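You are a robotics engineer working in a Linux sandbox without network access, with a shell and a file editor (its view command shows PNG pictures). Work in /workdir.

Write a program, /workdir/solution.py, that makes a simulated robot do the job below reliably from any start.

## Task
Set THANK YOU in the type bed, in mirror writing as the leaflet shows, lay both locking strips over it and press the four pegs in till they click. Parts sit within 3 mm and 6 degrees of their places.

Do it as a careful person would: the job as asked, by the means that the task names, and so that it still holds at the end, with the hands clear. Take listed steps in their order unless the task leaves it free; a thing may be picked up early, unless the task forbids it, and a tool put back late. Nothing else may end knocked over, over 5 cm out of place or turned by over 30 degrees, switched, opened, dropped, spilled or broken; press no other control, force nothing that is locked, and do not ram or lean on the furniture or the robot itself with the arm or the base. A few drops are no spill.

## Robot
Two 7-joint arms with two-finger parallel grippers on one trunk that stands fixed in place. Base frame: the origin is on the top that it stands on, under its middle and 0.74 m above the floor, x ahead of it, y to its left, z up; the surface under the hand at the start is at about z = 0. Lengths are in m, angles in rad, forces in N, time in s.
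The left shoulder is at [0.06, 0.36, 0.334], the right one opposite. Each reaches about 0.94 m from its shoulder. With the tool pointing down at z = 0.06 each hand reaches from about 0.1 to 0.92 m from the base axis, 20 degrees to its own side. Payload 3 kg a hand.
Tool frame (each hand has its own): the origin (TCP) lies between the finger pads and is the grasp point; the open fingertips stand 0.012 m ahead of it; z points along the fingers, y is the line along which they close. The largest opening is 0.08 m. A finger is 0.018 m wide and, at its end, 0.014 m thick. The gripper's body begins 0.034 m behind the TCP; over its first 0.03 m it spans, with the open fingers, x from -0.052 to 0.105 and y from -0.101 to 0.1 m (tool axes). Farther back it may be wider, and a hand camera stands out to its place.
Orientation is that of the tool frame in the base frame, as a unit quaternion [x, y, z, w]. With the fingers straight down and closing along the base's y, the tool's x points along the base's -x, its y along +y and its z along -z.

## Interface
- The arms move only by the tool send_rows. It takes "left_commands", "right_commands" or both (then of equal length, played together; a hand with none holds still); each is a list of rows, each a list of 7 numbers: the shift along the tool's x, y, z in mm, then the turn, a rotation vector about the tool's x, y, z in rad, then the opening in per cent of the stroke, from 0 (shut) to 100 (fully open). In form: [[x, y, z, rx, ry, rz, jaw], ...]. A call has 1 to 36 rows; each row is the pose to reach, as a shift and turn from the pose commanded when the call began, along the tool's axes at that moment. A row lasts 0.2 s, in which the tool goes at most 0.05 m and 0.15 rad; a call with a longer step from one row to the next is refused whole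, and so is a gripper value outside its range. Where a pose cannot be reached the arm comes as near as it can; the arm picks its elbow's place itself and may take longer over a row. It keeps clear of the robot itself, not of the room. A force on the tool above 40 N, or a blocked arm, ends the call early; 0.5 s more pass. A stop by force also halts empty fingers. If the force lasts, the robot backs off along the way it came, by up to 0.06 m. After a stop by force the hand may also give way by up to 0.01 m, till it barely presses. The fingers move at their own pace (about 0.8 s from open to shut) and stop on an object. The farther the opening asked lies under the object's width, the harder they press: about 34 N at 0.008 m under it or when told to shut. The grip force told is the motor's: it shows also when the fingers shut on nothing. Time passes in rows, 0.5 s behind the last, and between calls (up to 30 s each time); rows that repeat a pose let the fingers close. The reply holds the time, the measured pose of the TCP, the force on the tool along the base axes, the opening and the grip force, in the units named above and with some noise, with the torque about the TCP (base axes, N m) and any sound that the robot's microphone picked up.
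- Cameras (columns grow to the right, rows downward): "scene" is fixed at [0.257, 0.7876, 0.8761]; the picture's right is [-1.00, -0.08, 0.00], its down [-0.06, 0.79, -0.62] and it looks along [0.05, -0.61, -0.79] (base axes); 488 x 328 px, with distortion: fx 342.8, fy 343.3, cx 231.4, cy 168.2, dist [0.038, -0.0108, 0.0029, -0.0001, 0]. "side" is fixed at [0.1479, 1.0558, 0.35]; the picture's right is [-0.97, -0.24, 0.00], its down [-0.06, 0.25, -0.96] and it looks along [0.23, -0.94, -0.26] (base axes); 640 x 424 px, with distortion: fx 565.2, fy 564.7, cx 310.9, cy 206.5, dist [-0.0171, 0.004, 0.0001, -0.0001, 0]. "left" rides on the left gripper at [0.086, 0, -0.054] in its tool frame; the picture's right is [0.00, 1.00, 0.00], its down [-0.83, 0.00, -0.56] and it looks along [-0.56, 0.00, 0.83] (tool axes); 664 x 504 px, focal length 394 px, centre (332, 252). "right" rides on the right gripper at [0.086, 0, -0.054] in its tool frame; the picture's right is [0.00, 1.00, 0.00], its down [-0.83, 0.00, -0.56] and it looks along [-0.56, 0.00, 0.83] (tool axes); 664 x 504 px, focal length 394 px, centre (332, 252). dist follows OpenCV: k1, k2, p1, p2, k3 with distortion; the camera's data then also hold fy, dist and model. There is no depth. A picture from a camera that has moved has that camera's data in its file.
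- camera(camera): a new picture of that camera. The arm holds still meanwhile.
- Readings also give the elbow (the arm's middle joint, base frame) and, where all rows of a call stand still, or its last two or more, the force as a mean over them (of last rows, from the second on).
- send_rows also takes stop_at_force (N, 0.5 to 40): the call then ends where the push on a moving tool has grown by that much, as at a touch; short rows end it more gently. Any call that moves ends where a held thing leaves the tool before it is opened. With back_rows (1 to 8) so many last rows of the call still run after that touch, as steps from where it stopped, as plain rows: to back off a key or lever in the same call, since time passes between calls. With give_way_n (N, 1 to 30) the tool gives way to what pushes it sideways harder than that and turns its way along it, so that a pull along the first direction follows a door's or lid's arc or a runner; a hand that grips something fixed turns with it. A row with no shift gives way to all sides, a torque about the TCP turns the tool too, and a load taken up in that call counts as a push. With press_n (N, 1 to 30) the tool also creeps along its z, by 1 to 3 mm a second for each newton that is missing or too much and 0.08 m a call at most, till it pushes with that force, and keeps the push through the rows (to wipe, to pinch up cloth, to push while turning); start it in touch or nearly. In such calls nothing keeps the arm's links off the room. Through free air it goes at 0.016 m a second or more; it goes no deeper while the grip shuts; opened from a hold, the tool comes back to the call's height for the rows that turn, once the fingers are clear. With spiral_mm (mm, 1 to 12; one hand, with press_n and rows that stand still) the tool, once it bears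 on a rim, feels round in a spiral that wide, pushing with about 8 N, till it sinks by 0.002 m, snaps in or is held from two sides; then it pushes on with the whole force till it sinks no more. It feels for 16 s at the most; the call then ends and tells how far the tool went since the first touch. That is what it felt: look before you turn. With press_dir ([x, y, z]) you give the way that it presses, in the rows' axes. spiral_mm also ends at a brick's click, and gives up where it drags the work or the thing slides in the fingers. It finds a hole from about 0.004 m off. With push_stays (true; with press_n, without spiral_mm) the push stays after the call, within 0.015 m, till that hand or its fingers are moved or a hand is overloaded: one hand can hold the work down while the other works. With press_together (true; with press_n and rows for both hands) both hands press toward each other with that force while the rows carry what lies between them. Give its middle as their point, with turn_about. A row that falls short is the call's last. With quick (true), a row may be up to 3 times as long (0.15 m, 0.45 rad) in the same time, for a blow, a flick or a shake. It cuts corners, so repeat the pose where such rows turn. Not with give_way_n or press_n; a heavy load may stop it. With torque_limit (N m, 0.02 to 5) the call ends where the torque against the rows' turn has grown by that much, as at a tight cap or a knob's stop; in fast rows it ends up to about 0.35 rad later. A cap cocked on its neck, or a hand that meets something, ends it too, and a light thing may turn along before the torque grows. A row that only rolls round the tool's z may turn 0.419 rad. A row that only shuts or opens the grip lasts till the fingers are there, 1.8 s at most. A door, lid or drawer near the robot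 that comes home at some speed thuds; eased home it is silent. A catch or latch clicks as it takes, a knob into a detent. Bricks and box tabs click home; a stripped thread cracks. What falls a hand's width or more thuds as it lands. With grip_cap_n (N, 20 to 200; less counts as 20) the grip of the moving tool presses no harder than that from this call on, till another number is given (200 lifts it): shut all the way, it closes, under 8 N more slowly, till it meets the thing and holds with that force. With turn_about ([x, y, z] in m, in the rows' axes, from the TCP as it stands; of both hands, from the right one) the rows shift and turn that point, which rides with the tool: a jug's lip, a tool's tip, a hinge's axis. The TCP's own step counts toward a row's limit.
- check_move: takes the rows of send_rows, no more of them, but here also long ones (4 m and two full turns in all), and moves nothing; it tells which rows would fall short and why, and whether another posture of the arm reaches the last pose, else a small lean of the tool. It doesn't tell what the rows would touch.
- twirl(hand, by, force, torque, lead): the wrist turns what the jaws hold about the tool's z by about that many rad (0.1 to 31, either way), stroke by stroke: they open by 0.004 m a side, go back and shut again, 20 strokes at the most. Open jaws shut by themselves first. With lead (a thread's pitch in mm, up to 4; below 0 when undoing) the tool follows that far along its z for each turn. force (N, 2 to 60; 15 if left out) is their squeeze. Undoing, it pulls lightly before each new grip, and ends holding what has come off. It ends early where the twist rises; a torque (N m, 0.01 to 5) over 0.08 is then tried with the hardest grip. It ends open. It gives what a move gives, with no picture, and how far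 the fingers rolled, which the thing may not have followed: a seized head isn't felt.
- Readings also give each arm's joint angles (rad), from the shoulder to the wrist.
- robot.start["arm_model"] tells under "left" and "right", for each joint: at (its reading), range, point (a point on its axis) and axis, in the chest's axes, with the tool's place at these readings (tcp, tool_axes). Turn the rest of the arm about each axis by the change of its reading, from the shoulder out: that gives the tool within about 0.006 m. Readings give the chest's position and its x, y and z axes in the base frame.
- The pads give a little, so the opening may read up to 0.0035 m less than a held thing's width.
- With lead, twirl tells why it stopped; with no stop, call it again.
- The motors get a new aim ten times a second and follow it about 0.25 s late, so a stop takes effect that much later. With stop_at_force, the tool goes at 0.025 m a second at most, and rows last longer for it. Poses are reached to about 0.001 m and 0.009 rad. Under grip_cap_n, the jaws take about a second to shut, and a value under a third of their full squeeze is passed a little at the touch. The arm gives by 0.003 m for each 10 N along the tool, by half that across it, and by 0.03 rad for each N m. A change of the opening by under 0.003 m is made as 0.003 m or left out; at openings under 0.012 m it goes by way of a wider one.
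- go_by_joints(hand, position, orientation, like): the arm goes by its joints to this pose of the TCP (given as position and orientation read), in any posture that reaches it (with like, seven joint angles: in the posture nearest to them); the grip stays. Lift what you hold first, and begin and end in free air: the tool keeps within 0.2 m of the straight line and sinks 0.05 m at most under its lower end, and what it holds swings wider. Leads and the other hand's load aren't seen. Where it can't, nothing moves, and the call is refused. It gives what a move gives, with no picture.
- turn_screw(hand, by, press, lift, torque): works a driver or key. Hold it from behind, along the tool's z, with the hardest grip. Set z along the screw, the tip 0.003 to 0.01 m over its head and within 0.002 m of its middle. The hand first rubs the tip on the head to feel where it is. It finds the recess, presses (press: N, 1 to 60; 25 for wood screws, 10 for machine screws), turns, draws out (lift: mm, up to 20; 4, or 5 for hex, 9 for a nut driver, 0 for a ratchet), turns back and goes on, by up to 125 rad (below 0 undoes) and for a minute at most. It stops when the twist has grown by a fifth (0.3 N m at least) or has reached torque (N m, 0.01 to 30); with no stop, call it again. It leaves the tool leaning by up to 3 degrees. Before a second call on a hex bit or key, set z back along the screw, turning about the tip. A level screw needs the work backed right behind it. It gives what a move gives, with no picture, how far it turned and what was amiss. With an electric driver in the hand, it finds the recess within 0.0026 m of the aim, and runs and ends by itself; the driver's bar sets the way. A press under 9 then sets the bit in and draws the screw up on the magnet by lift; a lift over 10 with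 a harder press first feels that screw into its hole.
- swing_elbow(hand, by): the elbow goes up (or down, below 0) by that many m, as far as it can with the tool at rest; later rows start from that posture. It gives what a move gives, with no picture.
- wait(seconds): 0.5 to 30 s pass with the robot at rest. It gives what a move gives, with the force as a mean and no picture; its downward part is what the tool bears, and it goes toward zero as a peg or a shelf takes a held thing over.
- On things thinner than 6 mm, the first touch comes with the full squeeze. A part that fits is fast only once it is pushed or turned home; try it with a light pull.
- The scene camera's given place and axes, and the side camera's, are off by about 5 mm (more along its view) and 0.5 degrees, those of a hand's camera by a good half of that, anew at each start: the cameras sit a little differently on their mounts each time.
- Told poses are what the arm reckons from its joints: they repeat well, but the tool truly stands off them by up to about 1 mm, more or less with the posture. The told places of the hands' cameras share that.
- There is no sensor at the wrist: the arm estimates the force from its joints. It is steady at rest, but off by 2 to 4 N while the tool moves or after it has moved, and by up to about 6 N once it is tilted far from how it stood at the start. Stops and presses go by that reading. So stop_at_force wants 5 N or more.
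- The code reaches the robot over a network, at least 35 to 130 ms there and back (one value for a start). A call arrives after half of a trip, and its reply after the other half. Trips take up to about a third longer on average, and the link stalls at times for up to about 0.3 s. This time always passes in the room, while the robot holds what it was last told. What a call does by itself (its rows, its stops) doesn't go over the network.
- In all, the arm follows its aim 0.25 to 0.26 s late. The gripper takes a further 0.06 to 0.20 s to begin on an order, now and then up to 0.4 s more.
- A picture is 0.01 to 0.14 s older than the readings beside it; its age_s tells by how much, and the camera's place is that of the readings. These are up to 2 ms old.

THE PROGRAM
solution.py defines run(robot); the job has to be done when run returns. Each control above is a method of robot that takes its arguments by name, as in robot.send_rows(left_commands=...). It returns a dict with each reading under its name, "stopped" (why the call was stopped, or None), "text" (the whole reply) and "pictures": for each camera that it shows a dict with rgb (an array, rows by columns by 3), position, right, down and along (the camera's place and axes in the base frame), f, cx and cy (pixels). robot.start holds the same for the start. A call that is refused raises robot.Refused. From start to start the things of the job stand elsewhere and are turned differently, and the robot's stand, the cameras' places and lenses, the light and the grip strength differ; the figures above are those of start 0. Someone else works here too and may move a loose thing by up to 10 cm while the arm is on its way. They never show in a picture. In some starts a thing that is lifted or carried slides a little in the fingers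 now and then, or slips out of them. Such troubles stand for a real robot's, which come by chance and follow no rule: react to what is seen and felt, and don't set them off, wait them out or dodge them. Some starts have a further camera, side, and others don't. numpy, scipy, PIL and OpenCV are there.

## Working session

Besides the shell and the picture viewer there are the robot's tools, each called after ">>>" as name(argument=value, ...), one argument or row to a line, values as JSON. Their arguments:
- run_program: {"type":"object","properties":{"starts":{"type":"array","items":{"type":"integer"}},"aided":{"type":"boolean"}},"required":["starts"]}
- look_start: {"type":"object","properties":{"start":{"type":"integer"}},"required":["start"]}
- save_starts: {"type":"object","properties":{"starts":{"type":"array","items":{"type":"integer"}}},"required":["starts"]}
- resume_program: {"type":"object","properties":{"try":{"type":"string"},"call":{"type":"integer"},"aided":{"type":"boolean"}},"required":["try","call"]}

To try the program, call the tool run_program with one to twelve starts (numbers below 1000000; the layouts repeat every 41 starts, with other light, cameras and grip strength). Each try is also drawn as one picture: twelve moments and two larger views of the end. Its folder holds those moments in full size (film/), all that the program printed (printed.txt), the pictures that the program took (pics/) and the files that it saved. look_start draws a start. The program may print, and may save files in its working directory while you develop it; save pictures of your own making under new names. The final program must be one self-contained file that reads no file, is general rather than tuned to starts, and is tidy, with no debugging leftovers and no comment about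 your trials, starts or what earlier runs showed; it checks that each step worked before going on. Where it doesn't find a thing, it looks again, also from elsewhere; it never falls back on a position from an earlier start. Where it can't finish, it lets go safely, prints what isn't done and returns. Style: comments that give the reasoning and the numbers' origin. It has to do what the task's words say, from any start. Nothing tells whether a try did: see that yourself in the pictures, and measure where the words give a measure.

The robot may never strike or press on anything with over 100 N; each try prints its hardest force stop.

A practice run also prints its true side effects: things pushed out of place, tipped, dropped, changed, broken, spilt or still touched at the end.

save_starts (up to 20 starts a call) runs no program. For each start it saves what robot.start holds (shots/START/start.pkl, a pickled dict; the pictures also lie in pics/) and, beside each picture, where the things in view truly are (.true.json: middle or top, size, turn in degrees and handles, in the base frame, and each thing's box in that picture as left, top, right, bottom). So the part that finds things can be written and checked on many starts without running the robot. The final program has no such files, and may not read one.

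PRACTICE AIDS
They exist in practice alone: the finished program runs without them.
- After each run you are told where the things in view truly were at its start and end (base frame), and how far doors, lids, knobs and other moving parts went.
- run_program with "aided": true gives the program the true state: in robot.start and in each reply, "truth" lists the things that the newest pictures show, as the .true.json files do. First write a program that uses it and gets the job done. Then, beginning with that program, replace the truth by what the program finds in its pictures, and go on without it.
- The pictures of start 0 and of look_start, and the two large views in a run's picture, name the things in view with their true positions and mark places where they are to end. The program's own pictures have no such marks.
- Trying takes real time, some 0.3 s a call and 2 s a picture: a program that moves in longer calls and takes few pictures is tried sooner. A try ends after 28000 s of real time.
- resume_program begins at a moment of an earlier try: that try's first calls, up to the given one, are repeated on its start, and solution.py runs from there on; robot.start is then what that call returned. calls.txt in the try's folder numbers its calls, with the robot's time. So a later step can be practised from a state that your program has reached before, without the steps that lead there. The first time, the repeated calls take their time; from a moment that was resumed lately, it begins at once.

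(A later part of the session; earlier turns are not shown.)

```bash
cd /workdir && cat src/p5_job.py
```

```text
# ---------------------------------------------------------------- the job

# The three steps of the task, each a list of parts and their places in the bed.
STEPS = [[(letter, LETTER_PLACE[letter]) for letter in "THANKYOU"], list(STRIP_PLACE.items()),
         [("peg", place) for place in PEG_PLACES]]
# The tool's pose in a frame at the camera that looks along its -z. The aim lies a little above the
# picture's middle, away from the fingers, which are then 27 degrees off it toward -x.
AIMING = (turn("z", -np.pi / 2) @ turn("x", np.pi) @ inverse(CAMERA_IN_TOOL @ turn("x", 0.12)))
ALL_ROUND = np.arange(8) * np.pi / 4


def about(bearing):
    return [bearing, bearing + 0.45, bearing - 0.45]


class Job:
    def __init__(self, robot):
        self.robot, self.reply, self.clicks = robot, robot.start, 0
        self.arms = [Arm(self, side) for side in SIDES]
        self.table = Table(stand_solids([arm.model.shoulder for arm in self.arms]))

    def call(self, control, **arguments):
        try:
            self.reply = getattr(self.robot, control)(**arguments)
        except self.robot.Refused as refusal:
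            raise Refusal(f"the robot refused a move: {refusal}") from refusal
        self.clicks += any(sound in str(self.reply.get("heard")) for sound in ("snap", "click"))
        return self.reply

    # -- looking

    def first_look(self, arm, point):
        """The hand goes up and toward its own shoulder, which is safe in an unknown room,
        and turns its camera on a point of the table."""
        bearing, _, twist = arm.model.polar(arm.pose)
        above = arm.model.from_polar(bearing, 0.34, 0.42, twist)
        x, y = point - above[:2, 3]
        slant = np.arctan2(np.hypot(x, y) + 0.07, 0.5)   # the camera is 0.07 back and 0.5 up
        for pose in (above, tool_pose(above[:3, 3], np.arctan2(y, x), LOOK_DOWN - slant - 0.1)):
            for joints in arm.model.postures(pose):
                arm.swing(joints)
        return arm.look()

    def look_at(self, point, distance, tilts=(0, 20, 35, 50), bearings=ALL_ROUND, arms=None):
        """A picture with this point near its middle, or None. The line from the point to the
        camera is off the vertical by the first of the tilts (degrees) that gives a free view,
        toward any of the bearings."""
        tall, obstacles = Obstacles(self.table.tall_solids()), self.arms[0].travel_obstacles()
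        setbacks = []
        for tilt in tilts:
            eyes = [shift(*point) @ turn("z", bearing) @ turn("y", tilt * DEG) @ shift(z=distance)
                    for bearing in (bearings if tilt else bearings[:1])]
            choices = [(arm, eye @ turn("z", spin) @ AIMING, np.linspace(point, eye[:3, 3], 12))
                       for eye in eyes if tall.let_see(eye[:3, 3], np.add(point, (0, 0, 0.01)))
                       for spin in ALL_ROUND for arm in arms or self.arms]
            for arm, tool, sight in sorted(choices, key=lambda each: each[0].strain(each[1])):
                if (setbacks.count(arm) < 3 and obstacles.gap(moved_spheres(tool, arm.hand())) > 0.015
                        and not arm.has_failed(tool) and arm.posture(obstacles, tool) is not None):
                    with suppress(Setback):
                        arm.travel(tool, keep_free=as_spheres(sight, 0.05))
                        return arm.look()
                    setbacks.append(arm)
        return None

    def scan(self, spots, distance, *side):
        """Pictures that between them show all of these spots that can be seen. Each is aimed at
        the thickest crowd of spots that are left."""
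        while len(spots):
            gaps = cdist(spots, spots)
            aim = (gaps < 0.45 * distance).sum(1).argmax()
            done = gaps[aim] < 0.06
            if view := self.look_at(spots[aim], distance, *side):
                done |= view.shows(spots, self.table)
                yield view
            spots = spots[~done]

    def find_work_place(self):
        """Find the bed and the leaflet, and calibrate both cameras. Returns the pictures."""
        views = []
        for point in ((0.4, 0.05), (0.35, 0.25), (0.35, -0.2), (0.2, 0.05), (0.55, 0.05)):
            with suppress(Setback):
                views += [self.first_look(arm, point) for arm in self.arms]
                bed = best_fit(find_bed(view) for view in views)
                if bed.agreement > 0.6:
                    self.table.bed = bed.pose
                    self.table.leaflet = find_leaflet(views, bed.pose).pose
                    return views + [view for arm in self.arms for view in self.calibrate(arm, views)]
        raise Setback("the type bed was not found")

    def calibrate(self, arm, views):
        """Look at the bed from above, and from both ends of the rows as the hand will work there."""
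        middle, along = self.table.bed[:3, 3] + [0, 0, BED_TOP], heading(self.table.bed)
        close = [self.look_at(middle, 0.3, arms=[arm])]
        close += [self.look_at(middle, 0.19, (27, 12), about(end), [arm]) for end in (along, along + np.pi)]
        close = [view for view in close if view]
        bed = fit_mount(arm, close + [view for view in views if view.arm is arm], self.table.bed)
        if bed.agreement < 0.65:
            arm.mount = np.eye(4)
            raise Setback(f"the {arm.side} camera could not be calibrated")
        arm.bed = self.table.bed = bed.pose
        return close

    def note(self, view, but=None):
        """Bring the list of parts up to date from a picture; parts named `but` are left out."""
        parts = self.table.parts
        for name, pose, _, distance in sight_parts(view, self.table):
            if name == but:
                continue
            # A block's shaded side can look like brass.
            if name == "peg" and any(part.kind == "block" and part.off(pose) < 0.028 for part in parts):
                continue
            part = self.table.known(name, pose)
            if part is None:
                parts.append(Part(name, pose, distance))
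            elif (not part.placed and all(arm.held is not part for arm in self.arms)
                  and (distance < part.seen_from + 0.02 or part.off(pose) > 8 * MM)):
                part.pose = min(alike(part, pose), key=lambda each: apart(each, part.pose)[1])
                part.seen_from = distance
        return view

    def survey(self, views=()):
        """Look over all of the table that the parts are laid out on."""
        table, views = self.table, list(views)
        spots = table.spots(apply(table.bed, (0, 0.04, 0)), (0.48, 0.3))
        for view in views:
            spots = spots[~view.shows(spots, table)]
        views += self.scan(spots, 0.36)
        table.leaflet = fit(views, [LEAFLET_SHAPE], table.leaflet, reach=8 * MM).pose
        table.rack = next((rack for rack in (find_rack(views[::-1]), table.rack)
                           if rack is not None), None)
        table.parts = [part for part in table.parts if part.placed]
        for view in views:
            self.note(view)

    def search(self, name, around=None):
        """Look for a part that has fallen or was moved, round its last place or else everywhere.
        A toppled block shows its letter to one side only, so the look from above is followed by
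        slanting ones. Returns the part or None."""
        if around is None:
            spots, distance = self.table.spots(self.table.bed[:3, 3], (0.64, 0.4)), 0.36
        else:
            spots, distance = self.table.spots(around, (0.1, 0.1)), 0.3
        sides = [()] + [((35, 20), about(bearing)) for bearing in (0, 2.1, -2.1)]
        tried = []
        for view in (view for side in sides for view in self.scan(spots, distance, *side)):
            for spot in stray_spots(self.note(view, but=name), name, self.table)[:3]:
                rough = view.ground(spot, 0.02)[0]
                if any(np.linalg.norm(rough - earlier) < 0.025 for earlier in tried):
                    continue
                tried.append(rough)
                pose = self.examine(name, view, spot)
                if pose is not None and not self.table.known(name, pose):
                    self.table.parts.append(Part(name, pose, 0.2))
                    return self.table.parts[-1]
        return None

    def examine(self, name, view, spot):
        """The pose of the part that a picture seems to show at this pixel, or None."""
        point, views, plain = view.ground(spot, 0.02)[0], [], []
        sides = [()] + [((42, 28), about(bearing)) for bearing in ALL_ROUND[1::2]]
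        closer = (self.look_at(point, 0.2, *side) for side in sides)
        for each in filter(None, itertools.chain([view], closer)):
            views.append(each)
            ray = (each.pose[:3, 3] - point) / each.distance(point)
            for seen in sight_parts(each, self.table):
                if seen.name == name and np.linalg.norm(seen.pose[:3, 3] - point) < 0.04:
                    # Two looks 20 degrees apart agree on its place only if it is on the table.
                    if any(ray @ other < 0.94 and apart(pose, seen.pose)[0] < 4 * MM
                           for other, pose in plain):
                        return seen.pose
                    plain.append((ray, seen.pose))
            # What neither of two closer looks shows was something on the floor or a sheen.
            if len(views) == 3 and sum(len(look.near(stray_colour(look, name, self.table)[0], point, 0.04))
                                       for look in views[1:]) < 8:
                return None
        found = search_pose(views, name, spot, self.table)
        # Among other things, a block's plain outline fits by chance for up to a half.
        least = 0.58 if name in STROKES else 0.5
        return found.pose if len(views) > 2 and found.agreement > least else None

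    def shows_set(self, view, name, place):
        """Whether the picture shows such a part at this place in the bed. One that stands 3 mm
        too high is seen about as far to the side. A strip's ends may show too little to fix it
        lengthwise, but its windows do that."""
        home = self.measure_bed(view.arm, view) @ place
        if name == "peg":   # its wall mirrors the strip, but its top is plainly brass
            ring = view.project(apply(home, disc(6 * MM, [PEG_HALF])))
            brass = colour(view.sample(view.rgb, ring[None]), "brass")[0] > 0.3
            return (brass & view.clear(ring)).mean() > 0.8
        covering = [corners_of(box) for part in self.table.parts
                    if part.placed and part.kind == "block" and name in ROW_Y
                    for box in part.solids(pad=MM)[1:]]
        found = fit([view], [SHAPES[name]], home, (0.005, 0.005, 0, 0, 0, 0.05), 2.5 * MM,
                    covering=view.fingers + covering)
        along, across, _ = apply(inverse(home), found.pose[:3, 3])
        return found.agreement > 0.55 and np.hypot(along / (2 if name in ROW_Y else 1), across) < 2.5 * MM

    def inspect(self, steps):
        """Look at the bed, from several sides if need be, and strike off what is not there."""
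        doubtful = [step for step in steps if self.table.part_at(*step)]
        middle = self.table.bed[:3, 3] + [0, 0, 0.04]
        for side in [()] + [((20,), about(bearing)) for bearing in ALL_ROUND[::2]]:
            if view := doubtful and self.look_at(middle, 0.26, *side):
                doubtful = [step for step in doubtful if not self.shows_set(view, *step)]
        for step in doubtful:
            self.table.parts.remove(self.table.part_at(*step))

    # -- taking and giving

    def approach(self, part, place):
        """Bring a hand over the part and measure it from there. Returns the arm and the grasp."""
        for _ in range(25):
            arm, grasp = Planner(self, part, place).picking()
            planned = part.pose @ grasp.tool
            try:
                arm.travel(hover(planned), planned)
            except Setback:
                continue
            arm.set_jaw(grasp.opening)
            self.measure(arm.look(), part)
            tool = part.pose @ grasp.tool
            distance, angle = apart(planned, tool)
            if distance < 0.01 and angle < 0.25:
                if (Planner(self, part, place).fits(arm, tool, grasp.opening, barely=True)
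                        and arm.allows([hover(tool), tool])):
                    return arm, grasp
                arm.failed.append(tool)
        raise Unreachable(f"no hand gets to {part}")

    def pick(self, part, place):
        """Take the part up; returns the arm that holds it."""
        arm, grasp = self.approach(part, place)
        tool = part.pose @ grasp.tool
        arm.move(hover(tool))
        stopped = arm.move(hover(tool, MM), stop_at_force=10)
        if not stopped:
            arm.settle(tool)
        if stopped or not arm.grip(part, grasp, inverse(arm.pose) @ part.pose):
            arm.move(hover(tool))
            arm.failed.append(tool)
            if not part.on_table():
                raise Lost(part, tool[:3, 3], "was missed")
            raise Setback(f"the {arm.side} hand missed {part}")
        arm.move(hover(arm.pose), step=0.02)
        return arm

    def measure(self, view, part):
        """Find a part again from close by."""
        expected = part.pose
        # A fallen part has just been measured from all sides, which is better than from one.
        self.note(view, but=None if part.on_table() else part.name)
        if part.pose is expected and part.on_table():
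            found = fit([view], [SHAPES[part.name]], expected, reach=4 * MM)
            if found.agreement < 0.5:
                raise Lost(part, expected[:3, 3], "is no longer where it was")
            part.pose, part.seen_from = found.pose, view.distance(expected[:3, 3])

    def hand_over(self, giver, place):
        """The other hand takes the part's free end, which turns it by a right angle.
        Returns the arm that holds it afterwards."""
        taker, part = giver.other, giver.held
        giving, grasp = Planner(self, part, place).meeting(giver)
        giver.travel(giving)
        pose, views = giver.pose @ giver.in_hand, []
        taker.travel(pose @ grasp.tool @ shift(z=-0.065), pose @ grasp.tool, make_room=False)
        taker.set_jaw(grasp.opening + 4 * MM)
        shapes = PEG_HEAD if part.kind == "peg" else [SHAPES[part.name]]
        for back in (0.03, 0.0):
            views.append(taker.look())
            found = fit(views, shapes, pose, (0.003,) * 3 + (0.05, 0.05, 0.001), 4 * MM, axes=pose)
            if found.agreement > 0.5:
                pose = found.pose
            stopped = taker.move(pose @ grasp.tool @ shift(z=-back), stop_at_force=10)
        if stopped or not taker.grip(part, grasp, inverse(taker.pose) @ pose):
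            taker.move(taker.pose @ shift(z=-0.065))   # it has swivelled in the giver's pads
            return giver
        giver.release()
        giver.move(giver.pose @ shift(z=-0.07))
        return taker

    def put_down(self, arm, place):
        """Lay the held part on the table, where it can be taken anew."""
        part = arm.held
        rest = Planner(self, part, place).resting(arm)
        tool = rest @ inverse(arm.in_hand)
        arm.travel(shift(z=0.052) @ tool, tool)
        view = self.note(arm.look())
        if Planner(self, part, place).clearance(rest) < 8 * MM:
            raise Setback(f"the spot for {part} is not free after all")
        faces_camera = arm.in_hand[:3, 2] @ CAMERA_IN_TOOL[:3, 3] > 0.03
        if arm.grasp.hold != "skew" and part.kind != "peg" and faces_camera:
            self.measure_held(arm, view, over_bed=False)
        tool = rest @ inverse(arm.in_hand)
        arm.move(shift(z=6 * MM) @ tool, stop_at_force=8)
        arm.move(shift(z=-0.5 * MM) @ tool, step=1.5 * MM, stop_at_force=6)
        part.pose, part.seen_from = rest, np.inf
        arm.release()
        arm.move(hover(arm.pose))
        if not part.on_table():
            raise Lost(part, rest[:3, 3], "may have rolled over")

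    # -- setting

    def measure_held(self, arm, view, over_bed=True):
        """The pads fix a part across the jaws; it can still slide and swivel between them.
        The camera looks in between the pads, so nothing covers it. Returns whether it was made out."""
        part = arm.held
        shapes = WHOLE_PEG if part.kind == "peg" else [SHAPES[part.name]]
        if part.kind == "block" and over_bed:   # wood stands out against the bed, not the table
            shapes.append(BLOCK_WOOD)
        spread = (4 * MM, 0.7 * MM, 3 * MM, 0.01, 0.12, 0.01)

        def best(slides):
            return best_fit(fit([view], shapes, view.tool @ slid @ arm.in_hand, spread, 3 * MM,
                                view.tool, covering=[]) for slid in slides)

        found = best([np.eye(4), shift(z=4 * MM), shift(-3 * MM)])
        if found.agreement < 0.75:
            # One of many starts may fit by chance, so a far fit has to be clearly better.
            far = best(shift(x * MM, 0, z * MM) @ turn("y", swivel) for x in (-6, 0, 6)
                       for z in (-5, 0, 5) for swivel in (-0.5, -0.25, 0, 0.25, 0.5))
            if far.agreement > max(0.7, found.agreement + 0.12) and far.seen > 0.7 * found.seen:
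                found = far
        if found.agreement > 0.55:
            arm.in_hand = inverse(view.tool) @ found.pose
        return found.agreement > 0.55

    def measure_bed(self, arm, view):
        """The bed as this picture has it: the arm's own error cancels out against it."""
        covering = [corners_of(box) for part in self.table.parts
                    if part.placed or part is arm.held
                    for box in part.solids(view.tool @ arm.in_hand if part is arm.held else None)]
        found = fit([view], BED_SHAPES, arm.bed, (MM, MM, 0, 0, 0, 0.003), 2.5 * MM,
                    covering=view.fingers + covering)
        return found.pose if found.agreement > 0.6 and found.seen > 60 else arm.bed

    def set_part(self, arm, place):
        """Lower the held part into its place and let go. Returns whether it went in."""
        part, bed, clicks = arm.held, arm.bed, self.clicks
        # How far above its place a part first meets something: the pocket's rim, the tops of
        # the letters, the strip's top.
        depth = {"block": POCKET_DEPTH, "strip": BLOCK_TOP - FOOT[2], "peg": PEG_HALF}[part.kind]
        seat = PEG_SNAP if part.kind == "peg" else 0
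        high = LETTER_TOP + 0.014 - apply(place, part.points())[:, 2].min()

        def tool(lift):
            return bed @ shift(z=lift) @ place @ inverse(arm.in_hand)

        def height():
            return arm.pose[2, 3] - tool(0)[2, 3]

        def sits_well(view):
            """A part that has slid too far to be made out is better taken anew, once."""
            return self.measure_held(arm, view) or part.troubles > 0

        def feed_in():
            nonlocal bed
            for _ in range(3):
                stopped = arm.move(tool(depth + 3.5 * MM), stop_at_force=8)
                if stopped and height() > depth + 6 * MM or not sits_well(view := arm.look()):
                    return False
                bed = self.measure_bed(arm, view)
                arm.settle(tool(depth + 3 * MM))
                arm.move(tool(seat - 0.5 * MM), step=1.5 * MM, stop_at_force=7)
                # The play is 0.5 mm a side, less than the aim is good for: feel for the way in.
                if height() > seat + 2 * MM:
                    arm.send([arm.pose] * 5, press_n=11, spiral_mm=4, press_dir=(-arm.pose[2, :3]).tolist())
                if height() < seat + 3.5 * MM:   # the part's height in the pads is good to 2 mm
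                    return True
            return False

        arm.travel(tool(high), tool(0))
        if not (sits_well(arm.look()) and feed_in()):
            part.troubles += 1
            arm.move(tool(high))
            return False
        part.pose = self.table.bed @ place
        arm.release(arm.grasp.width + 7 * MM)
        arm.move(shift(z=0.04) @ arm.pose, step=0.02)
        if part.kind != "peg" and not self.shows_set(arm.look(), part.name, place):
            raise Lost(part, part.pose[:3, 3], "did not stay in its place")
        if part.kind == "peg" and self.clicks == clicks:
            self.press(arm, part, bed @ place)
        part.placed = True
        return True

    def press(self, arm, peg, home):
        """A peg would slide and swivel in the pads, so the shut fingers push on its head.
        One that jams is left standing, to be taken and set anew."""
        clicks, view = self.clicks, arm.look()
        found = best_fit(fit([view], PEG_HEAD, home @ shift(z=up * MM), (2 * MM,) * 3 + (0.05, 0.05, 0))
                         for up in (0, 3, 6))
        if found.agreement < 0.55 or np.linalg.norm(found.pose[:2, 3] - home[:2, 3]) > 4 * MM:
            raise Lost(peg, home[:3, 3], "did not stay in its hole")
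        touch = home @ shift(z=PEG_SNAP + PEG_HALF + FINGER_TIP - HOLDS["peg"]["top"][0]) @ arm.grasp.tool
        # For each 10 N from below the arm gives by 3 to 4.5 mm, and 0.3 times that away from its
        # shoulder. So a straight push aims deep and as much inward. The stop comes some 5 N late.
        bearing = arm.model.polar(touch)[0]
        way = -np.array([0.3 * np.cos(bearing), 0.3 * np.sin(bearing), 1])
        arm.set_jaw(0.0)
        for force in (22, 30, 35):
            if self.clicks == clicks:
                arm.move(shift(*-5 * MM * way) @ touch)
                arm.move(shift(*(PEG_SNAP + 0.5 * MM * force) * way) @ touch, step=1.5 * MM,
                         stop_at_force=force)
        arm.move(shift(z=0.045) @ touch)
        if self.clicks == clicks:
            peg.pose = found.pose
            raise Setback("a peg did not click")

    def bring(self, name, place):
        """Take one part from wherever it lies to its place."""
        table, part, lost_at, reason = self.table, None, None, None
        for arm in self.arms:
            arm.failed = []
        for _ in range(12):
            try:
                arm = next((arm for arm in self.arms if arm.held), None)
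                if arm is None:
                    if lost_at is not None:
                        part, lost_at = self.search(name, lost_at), None
                    loose = [each for each in table.parts if each.name == name and not each.placed]
                    if part not in loose:
                        # A peg that has fallen on the bed goes first, as it may be in the way.
                        loose.sort(key=lambda each: (each.troubles, each.on_table(), each.seen_from))
                        part = loose[0] if loose else self.search(name)
                    if part is None:
                        reason = "it is nowhere to be seen"
                        break
                    arm = self.pick(part, place)
                planner = Planner(self, arm.held, place)
                handed = arm.grasp.hold in OPPOSITE and planner.leads_on(arm, arm.grasp)
                if handed:
                    arm = self.hand_over(arm, place)
                turned = planner.setting(arm, arm.grasp)
                # A block that was toppled is first stood on the table, to read its letter's way up.
                if turned is not None and not (handed and name in STROKES):
                    if self.set_part(arm, turned):
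                        return
                    reason = "it did not go in"
                    if name == "peg":   # another one may have fallen on the hole
                        lost_at = (table.bed @ place)[:3, 3]
                self.put_down(arm, place)
            except Lost as lost:
                table.parts.remove(lost.part)
                lost_at, reason = lost.place, lost
            except Unreachable as setback:
                part.troubles += 1
                reason = setback
                if part.troubles > 1:
                    break
            except Setback as setback:
                reason = setback
        self.empty_hands(place)
        raise Setback(f"{Part(name, None)} is not in its place: {reason}")

    def empty_hands(self, place):
        """Lay down what is still held: in a free spot, or else right under the hand."""
        for arm in self.arms:
            if arm.held:
                with suppress(Setback):
                    self.put_down(arm, place)
            if arm.held:
                with suppress(Setback):
                    above = arm.pose
                    arm.move(shift(z=0.014 - above[2, 3]) @ above, step=5 * MM, stop_at_force=6)
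                    arm.release()
                    arm.move(above)

    def do_step(self, steps):
        """What cannot be done at once is tried again after the rest, from a fresh look."""
        for attempt in range(3):
            reasons = []
            if attempt:
                self.survey()
            for name, place in steps:
                if not self.table.part_at(name, place):
                    try:
                        self.bring(name, place)
                    except Setback as setback:
                        reasons.append(str(setback))
            self.inspect(steps)
            if all(self.table.part_at(*step) for step in steps):
                return
        raise Setback("; ".join(reasons) or "a part does not stay in its place")

    def do(self):
        try:
            self.survey(self.find_work_place())
            for steps in STEPS:
                self.do_step(steps)
            print("Done: THANK YOU is set, both strips lie over it and all four pegs clicked.")
        except Setback as setback:
            missing = [str(Part(name, None)) for steps in STEPS for name, place in steps
                       if not self.table.part_at(name, place)]
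            print(f"Not done ({setback}). Still to be set: {', '.join(missing)}.")
        for arm in self.arms:
            if self.table.leaflet is not None:
                with suppress(Setback):
                    arm.park()


def run(robot):
    Job(robot).do()
```

```bash
cd /workdir && cat src/p4_plan.py; cat dev/tail_save.py dev/tail_log.py dev/build.py
```

```text
# ---------------------------------------------------------------- choosing grasps

# hold: which end the pads take. "top" and "bottom" come along the part's axis, "upper" and
# "lower" from the side; those four leave the other end free for the other hand. "skew" takes
# the part any way round, only to get it out of a corner.
# tool: the tool's pose in the part's frame; square: the same without any slant.
# width: the part's, between the pads; opening: the jaws', on the way in and out.
Grasp = namedtuple("Grasp", "hold tool square width opening")

# The TCP's height on the part's axis, and the part's size there. The pads reach 12 mm ahead and
# 9 mm to the side, so each hold stays 1.5 to 4 mm from the next step in the part or the table.
HEAD, SHANK = (2 * HEAD_RADIUS,) * 2, (2 * SHANK_RADIUS,) * 2
HOLDS = {
    "block": {"top": (30 * MM, BODY), "upper": (26 * MM, BODY),
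              "bottom": (0, FOOT), "lower": (5 * MM, FOOT)},
    "peg": {"top": (14.5 * MM, HEAD), "upper": (10.5 * MM, HEAD),
            "bottom": (-14.5 * MM, SHANK), "lower": (-11 * MM, SHANK)},
    "strip": {"top": (14 * MM, (None, STRIP_WIDTH))},
}
HOLD_PITCH = {"top": 0, "upper": np.pi / 2, "bottom": np.pi, "lower": -np.pi / 2}
OPPOSITE = {"lower": "top", "bottom": "upper"}
# Pitches of the hand in degrees. At -35 its camera, at 60 its back comes down to the table.
PITCHES = (0, 15, -12, 30, -25, 42, -35, 49, 54, 60)


def slanted(hold, square, width, pitch=0, room=11 * MM):
    """The hand leans about the pads' middle, 5 mm ahead of the TCP. A slanted finger's corner
    reaches lower, so the hand stays back by as much."""
    ahead, pitch = 5 * MM, pitch * DEG
    back = (FINGER_TIP - ahead) * (np.cos(pitch) - 1) + 9 * MM * abs(np.sin(pitch))
    tool = square @ shift(z=ahead - back) @ turn("y", pitch) @ shift(z=-ahead)
    return Grasp(hold, tool, square, width, width + room)


@cache
def grasps(kind):
    """Square grasps, and slanted ones that keep the hand's body off something tall."""
    yaws = {"block": range(0, 360, 90), "peg": range(0, 360, 10), "strip": (0, 180)}[kind]
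    offsets = (0, -0.03, 0.03, -0.06, 0.06) if kind == "strip" else (0,)
    result = []
    for (hold, (height, size)), yaw, x in itertools.product(HOLDS[kind].items(), yaws, offsets):
        square = tool_pose((x, 0, height), yaw * DEG, HOLD_PITCH[hold])
        width = size[yaw % 180 == 0]
        if hold in ("upper", "lower"):
            square = square @ shift(z=-5 * MM)   # the fingertips end 2 mm above the table
        # Leaning further than 15 degrees over a lying block, the pads would catch its wider foot.
        result += [slanted(hold, square, width, pitch)
                   for pitch in (PITCHES if hold in ("top", "upper") else [0])
                   if pitch <= 15 or (kind, hold) != ("block", "upper")]
        if (kind, hold) == ("peg", "lower"):     # so shallow that the hand clears set letters
            result.append(slanted(hold, square @ shift(z=-3.6 * MM), width))
    return result


def skew_grasps(part, depths):
    """Grasps from any side, with the fingertips so many mm under the part's highest point.
    A strip may also be taken by a bar between two windows, with the hand along the strip."""
    if part.kind == "strip":
        for (x, _), yaw, pitch in itertools.product(pocket_places(part.name)[1:], (-90, 90), PITCHES):
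            square = tool_pose((x - PITCH / 2, 0, 14 * MM), yaw * DEG)
            yield slanted("skew", square, PITCH - WINDOW[0], pitch, 7 * MM)
    points = apply(part.pose, part.points(3 * MM))
    tips = {max(points[:, 2].max() - depth * MM, 2 * MM) for depth in depths}
    for yaw, tip in itertools.product(np.arange(0, 360, 15) * DEG, tips):
        frame = turn("z", yaw)
        x, y, _ = apply(inverse(frame), points[points[:, 2] > tip]).T
        # The pads go between the two places where they will first touch.
        touch = (x[y > y.max() - MM].mean() + x[y < y.min() + MM].mean()) / 2
        square = frame @ tool_pose((touch, (y.max() + y.min()) / 2, tip + FINGER_TIP))
        if np.ptp(y) < 0.06:
            yield from (slanted("skew", inverse(part.pose) @ square, np.ptp(y), pitch)
                        for pitch in PITCHES)


def slant(grasp):
    return np.arccos(np.clip(grasp.tool[:3, 2] @ grasp.square[:3, 2], -1, 1))


def hover(tool, height=0.052):
    """Back along the fingers, and up as far as it takes for them to clear all blocks."""
    return shift(z=height * (1 + tool[2, 2])) @ tool @ shift(z=-height)


def alike(part, place):
    """The poses that can't be told from this one."""
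    turns = 36 if part.kind == "peg" else 2 if part.name in HALF_TURN_ALIKE else 1
    return [place @ turn("z", 2 * np.pi * k / turns) for k in range(turns)]


class Planner:
    """Finds grasps and poses that the arms can reach without touching anything else."""

    def __init__(self, job, part, place):
        self.arms, self.table, self.part, self.place = job.arms, job.table, part, place
        self.others, self.points = Obstacles(self.table.solids(without=[part])), part.points()
        self.obstacles = Obstacles(self.table.solids(without=[part]) + [TABLE_TOP._replace(pad=-MM)])
        self.stand, self.room = Obstacles(self.table.stand), job.arms[0].travel_obstacles()
        self.known = {}

    def fits(self, arm, tool, opening, barely=False):
        """Whether the arm reaches this pose, and the hand has room there and on the way in.
        Barely: with less room, or with the elbow swung aside."""
        hand, room = hand_spheres(opening), 0.5 * MM if barely else 1.5 * MM
        return (all(self.obstacles.gap(moved_spheres(hover(tool, height), hand)) > room
                    for height in (0, 0.02, 0.052))
                and not arm.has_failed(tool)
                and arm.posture(self.room, hover(tool), tool, swung=barely) is not None)

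    def cramped(self, tool):
        """Close to the stand the robot's own guard may have the last word."""
        return self.stand.gap(moved_spheres(tool, HAND_SPHERES)) < 0.02

    def setting(self, arm, grasp):
        """The place, turned as suits, that this arm can bring the part to in this grasp."""
        # Across their other side, blocks leave no room for the fingers between them.
        if grasp.hold != "top" or slant(grasp) > 0.01 or grasp.width == BODY[0]:
            return None
        places = alike(self.part, self.place)
        if self.part.kind == "peg":   # the fingers best close across the row
            ease = [abs((place @ grasp.tool)[0, 1]) for place in places]
        else:
            ease = [0] * len(places)
        ranked = sorted(range(len(places)),
                        key=lambda k: ease[k] + 0.1 * arm.strain(arm.bed @ places[k] @ grasp.tool))
        return next((places[k] for k in ranked
                     if self.fits(arm, arm.bed @ places[k] @ grasp.tool, grasp.width + 7 * MM,
                                  barely=self.part.troubles > 0)), None)

    def leads_on(self, arm, grasp):
        """Whether this grasp leads to the place, or to a handover that helps."""
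        if (self.part.kind, grasp.hold) == ("peg", "lower"):   # an upright peg can't be put down
            arm, grasp = arm.other, grasps("peg")[0]
        key = arm, id(grasp)
            self.known[key] = grasp.hold in OPPOSITE or self.setting(arm, grasp) is not None

    def pickings(self, pose, choices, onward=False, most_lean=62 * DEG, spare=0.0, barely=False):
        """(arm, grasp) that can take a part at this pose, the easiest first."""
        pairs = [(arm, grasp) for grasp in choices for arm in self.arms
                 if lean(pose @ grasp.square) < min(most_lean, 48 * DEG)
                 and lean(pose @ grasp.tool) < most_lean]

        def cost(arm, grasp):
            """A strip held off its middle hangs askew; a skew grasp is surest narrow and deep."""
            tool = pose @ grasp.tool
            return (arm.strain(tool) + 5 * abs(grasp.square[0, 3]) * (self.part.kind == "strip")
                    + 30 * (grasp.width + tool[2, 3]) * (grasp.hold == "skew"))

        return ((arm, grasp) for arm, grasp in sorted(pairs, key=lambda pair: cost(*pair))
                if (not onward or self.leads_on(arm, grasp))
                and self.fits(arm, pose @ grasp.tool, grasp.opening + spare, barely))

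    def picking(self):
        """The best (arm, grasp) for the part where it lies."""
        pose, choices = self.part.pose, grasps(self.part.kind)
        square = [grasp for grasp in choices if slant(grasp) < 0.01]
        if not any(self.leads_on(arm, grasp) for grasp in square if grasp.hold == "top"
                   for arm in self.arms):
            raise Unreachable("no hand can get at the place")
        # The shallow grips are for a part that is sunk between others: a peg that has fallen
        # between the two strips stands out by 6 mm.
        deep = list(skew_grasps(self.part, (19, 14.5)))
        pair = (next(self.pickings(pose, square, onward=True), None)
                or next(self.pickings(pose, choices), None)
                or next(self.pickings(pose, deep), None)
                or next(self.pickings(pose, choices + deep, barely=True), None)
                or next(self.pickings(pose, skew_grasps(self.part, (11, 8, 6, 4.5)), barely=True), None))
        if pair is None:
            raise Unreachable(f"no hand can get at {self.part}")
        return pair

    def clearance(self, pose):
        """How far the part would be from all other things at this pose."""
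        return self.others.distances(apply(pose, self.points)).min()

    def goes_on_from(self, pose, wobble):
        """Whether the part can be taken on toward its place from this pose, even if it settles
        differently by this angle. A toppled block tilts by 6 degrees when it is let go."""
        choices = [grasp for grasp in grasps(self.part.kind) if slant(grasp) < 0.01]
        return any(not self.cramped(pose @ grasp.tool)
                   and all(self.fits(arm, shift(z=0.01) @ pose @ grasp.tool @ turn(axis, angle), grasp.opening)
                           for axis in "xyz" for angle in {-wobble, wobble})
                   for arm, grasp in self.pickings(pose, choices, True, 0.2, 0.01))

    def resting(self, arm):
        """A free spot for the held part, from which it can be taken on to its place."""
        square = arm.grasp.square
        points = apply(tool_pose((0, 0, 0)) @ inverse(square), self.points)
        height = -points[:, 2].min()
        # Round the bed, on the robot's side of the leaflet: there is nothing but parts there.
        front = (inverse(self.table.bed) @ self.table.leaflet)[1, 3] - 0.05
        spots = [(self.table.bed @ shift(x, y))[:2, 3] for x in np.arange(-0.39, 0.4, 0.03)
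                 for y in np.arange(front, -0.2, -0.03)]
        spots.sort(key=lambda spot: np.linalg.norm(spot - arm.pose[:2, 3]))
        for clearance, wobble in ((0.03, 0.17), (0.015, 0.17), (0.015, 0), (0.02, None)):
            for spot in spots:
                if self.others.gap(as_spheres([(*spot, 0.01)], 0.009 + clearance)) < 0:
                    continue
                for yaw in heading(self.table.bed) + np.arange(8) * np.pi / 4:
                    pose = tool_pose((*spot, height), yaw) @ inverse(square)
                    tool = pose @ inverse(arm.in_hand)
                    if (self.clearance(pose) > clearance
                            and not self.cramped(tool) and self.fits(arm, tool, arm.width + 0.02)
                            and (wobble is None or self.goes_on_from(pose, wobble))):
                        return pose
        raise Setback(f"there is no free spot for {self.part}")

    def meeting(self, giver):
        """The giver's pose and the taker's grasp for a handover. The hands form a V, back to
        back, which leaves their cameras on the outside."""
        taker, hold = giver.other, OPPOSITE[giver.grasp.hold]
        facing = turn("y", np.pi / 2) @ turn("z", np.pi)
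        grasp = min((each for each in grasps(self.part.kind) if each.hold == hold),
                    key=lambda each: apart(giver.in_hand @ each.tool, facing)[1] + slant(each))
        bed = Obstacles([solid(self.table.bed, (*BED_SIZE, 1.0))])
        places = [(x, y, z, yaw) for z in (0.11, 0.17, 0.24) for yaw in (0, -20, 20, -40)
                  for x in (0.42, 0.38, 0.34, 0.46, 0.3, 0.26) for y in (0, -0.07, 0.07, 0.14)]
        # A part that falls here should not fall into the bed.
        places.sort(key=lambda place: bed.gap(as_spheres([place[:3]])) < 0.03)
        hand = hand_spheres(0.04)
        for *place, yaw in places:
            giving = tool_pose(place, (yaw - 90 * giver.outward) * DEG, -45 * DEG)
            taking = giving @ giver.in_hand @ grasp.tool
            # The giver backs off afterwards, the taker comes up from behind.
            back = shift(z=-0.07)
            moves = [(giver, giving, giving @ back), (taker, taking @ back, taking)]
            if all(not arm.has_failed(first) and not arm.has_failed(last)
                   and min(self.room.gap(moved_spheres(pose, hand)) for pose in (first, last)) > 15 * MM
                   and arm.posture(self.room, first, last) is not None for arm, first, last in moves):
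                return giving, grasp
        raise Setback("there is no room for the hands to meet")
import pickle, time, sys
_look = Arm.look
_count = [0]
TAG = ['']
def look(self):
    r = self.job.robot.camera(camera=self.side)
    P = dict(r["pictures"][self.side]); P['read'] = {k: v for k, v in self.job.reply.items() if k not in ('pictures', 'truth', 'text', 'arm_model')}
    P['truth'] = r.get('truth'); P['cam'] = self.side; P['tag'] = TAG[0]; P['mount'] = self.mount.copy()
    P['held'] = self.held and (self.held.name, self.in_hand); P['bed'] = self.bed
    self.job.truth = r.get('truth')
    _count[0] += 1
    pickle.dump(P, open('v%03d.pkl' % _count[0], 'wb'))
    v = View(r["pictures"][self.side], self); v.number = _count[0]
    return v
Arm.look = look
import functools, traceback
np.set_printoptions(precision=1, suppress=True, linewidth=200)
_log = open('log.txt', 'w', buffering=1); _jlog = open('joints.txt', 'w', buffering=1); _depth = [0]; _calls = [0]; _J = [None]
def _fmt(a):
    if isinstance(a, np.ndarray) and a.shape == (4, 4):
        return f"<{a[:3, 3] * 1000} {np.degrees(Rotation.from_matrix(a[:3, :3]).as_euler('ZXY'))}>"
    if isinstance(a, Part): return f"{a.name}{_fmt(a.pose)}"
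    if isinstance(a, Arm): return a.side
    if isinstance(a, View): return f"view{a.number}"
    if isinstance(a, Fit): return f"Fit({_fmt(a.pose)} {a.agreement:.2f} {a.seen})"
    if isinstance(a, Grasp): return f"Grasp({a.hold} w{a.width * 1000:.0f} {_fmt(a.tool)})"
    if isinstance(a, list) and a and isinstance(a[0], tuple): return f'[{len(a)} steps]'
    if isinstance(a, (list, tuple)): return '(' + ', '.join(_fmt(x) for x in a[:5]) + ')'
    if isinstance(a, np.ndarray) and a.size > 6: return 'array'
    if isinstance(a, float): return f"{a:.4g}"
    if isinstance(a, (Job, Planner)): return ''
    return str(a)
def L(*a): print('  ' * _depth[0] + ' '.join(map(_fmt, a)), file=_log)
def _snap(job):
    T = job.table; P = T.parts
    pickle.dump(dict(parts=[(p.name, p.pose, p.seen_from, p.placed) for p in P], bed=T.bed, leaflet=T.leaflet, rack=T.rack,
        arms=[(a.mount, a.bed, P.index(a.held) if a.held else None, a.grasp and tuple(a.grasp), a.in_hand, a.opening) for a in job.arms]), open(f'state{_calls[0]}.pkl', 'wb'))
def _restore(job, S):
    T = job.table; T.bed, T.leaflet, T.rack = S['bed'], S['leaflet'], S['rack']
    for n, pose, d, pl in S['parts']: T.parts.append(Part(n, pose, d)); T.parts[-1].placed = pl
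    for a, (a.mount, a.bed, h, g, a.in_hand, a.opening) in zip(job.arms, S['arms']):
        a.held = None if h is None else T.parts[h]; a.grasp = g and Grasp(*g)
def _trace(cls, name):
    f = getattr(cls, name)
    @functools.wraps(f)
    def g(*a, **k):
        if cls is Job and name in ('bring', 'search', 'pick', 'set_part', 'hand_over', 'put_down', 'inspect'): _snap(a[0])
        L(f'#{_calls[0]}', name, *a); _depth[0] += 1; TAG[0] = name; t = time.time()
        try:
            r = f(*a, **k)
            if r is not None: L('->', r, f'{time.time() - t:.1f}s' if cls is Planner else '')
            return r
        except BaseException as e:
            L('!!', type(e).__name__, e); raise
        finally: _depth[0] -= 1
    setattr(cls, name, g)
for _n in [n for n in vars(Job) if not n.startswith('_') and n not in ('call', 'note', 'look_at', 'do', 'first_look', 'measure_bed', 'measure_held', 'do_step', 'approach', 'scan')]: _trace(Job, _n)
for _n in ('picking', 'resting', 'meeting'): _trace(Planner, _n)
for _n in ('park', 'grip'): _trace(Arm, _n)
_fit = fit
def fit(views, shapes, pose, *a, **k):
    r = _fit(views, shapes, pose, *a, **k)
    if sys._getframe(1).f_code.co_name in vars(Job):
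        L('fit', views, shapes[0].colour, 'moved', (r.pose[:3, 3] - pose[:3, 3]) * 1000, np.degrees(to_twist(inverse(pose) @ r.pose)[3:]), f'{r.agreement:.2f}', r.seen)
    return r
_best_fit = best_fit
def best_fit(fits):
    r = _best_fit(fits); who = sys._getframe(1).f_code.co_name
    if who in ('best', 'press') and r.pose is not None: L('   best', who, r)
    return r
_mh = Job.measure_held
def _measure_held(self, arm, view, **k):
    r = _mh(self, arm, view, **k); L('   in hand', view, 'ok' if r else 'UNSEEN', 'off grasp', to_twist(arm.in_hand @ arm.grasp.tool) * [1e3, 1e3, 1e3, 57.3, 57.3, 57.3]); return r
Job.measure_held = _measure_held
_sp = search_pose
def search_pose(views, name, spot, table):
    t = time.time(); r = _sp(views, name, spot, table); L('search_pose', [v.number for v in views][:5], name, spot, r if r.pose is not None else None, f'{time.time() - t:.1f}s')
    pickle.dump(([v.number for v in views], name, spot, table.bed, table.leaflet, [(p.name, p.pose) for p in table.parts]), open(f'search{views[0].number}_{views[-1].number}.pkl', 'wb')); return r
_T0 = time.time()
class _Spy:
    def __init__(s, r): s._r = r; s._last = r.start
    def __getattr__(s, n):
        v = getattr(s._r, n)
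        if n in ('start', 'Refused'): return v
        def g(**k):
            _calls[0] += 1
            if time.time() - _T0 > 2400: raise SystemError('real time is up')
            before = s._last; cpu = time.process_time() - s.__dict__.get('_cpu', 0)
            if cpu > 8: L(f'#{_calls[0]} CPU {cpu:.0f}')
            try: r = v(**k)
            except s._r.Refused as e:
                L(f'#{_calls[0]} REFUSED', n, str(e)[:200]); raise
            finally: s._cpu = time.process_time()
            if 'time_s' in r and 'left_position' in r: s._last = r
            if n == 'go_by_joints':
                h = k['hand']; dq = abs(np.array(k['like']) - before[h + '_joint angles']).max(); d = np.linalg.norm(np.array(k['position']) - before[h + '_position'])
                took = r['time_s'] - before['time_s']; qerr = abs(np.array(k['like']) - r[h + '_joint angles']).max()
                print(_calls[0], h, f'dq {dq:.2f} d {d:.2f} took {took - cpu:.1f} qerr {qerr:.2f}', np.array(k['like']).round(2).tolist(), file=_jlog)
                if not r['stopped'] and qerr < 0.15: return r
                L('ODD joints', f'{qerr:.2f}', r['stopped'])
            side = 'left' if 'left_commands' in k or k.get('hand') == 'left' else 'right'
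            opts = {a: b for a, b in k.items() if a in ('press_n', 'spiral_mm', 'stop_at_force')}
            odd = {a[-11:]: b for a, b in r.items() if any(w in a for w in ('sound', 'heard', 'first touch', 'microphone'))}
            if n == 'check_move':
                if 'every row is in reach' not in r['text']: L(f'#{_calls[0]} check', side, len(k[side + '_commands']), r['text'].split('(')[-1][:80].replace('\n', ' '))
            elif n != 'camera' and (opts or r['stopped'] or odd or n != 'send_rows'):
                L(f'#{_calls[0]} t{r["time_s"]}', n, side, opts, np.array(r[side + '_position']) * 1000, 'F', np.array(r[side + '_contact_force']), f"w{r[side + '_grip_width'] * 1000:.1f}", odd or '', (r['stopped'] or '').split('hand): ')[-1][:60])
            return r
        return g
_run = run
_MODEL = None
def run(robot):
    if 'arm_model' not in robot.start: robot.start['arm_model'] = pickle.loads(_MODEL)
    try: _run(_Spy(robot))
    except Exception: traceback.print_exc(file=_log); traceback.print_exc(limit=-2)
    L('END calls', _calls[0])
import sys,glob
# build.py [tail ...]
src=''.join(open(f).read() for f in sorted(glob.glob('/workdir/src/p*.py')))
for t in sys.argv[1:]: src+='\n\n'+open(t).read()
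open('/workdir/solution.py','w').write(src)
```

```bash
cd /workdir && python dev/build.py dev/tail_save.py dev/tail_log.py && df -h /workdir | tail -1 && du -sh runs
```

```text
/dev/vda        252G  7.7G   74G  10% /
6.0G	runs
```

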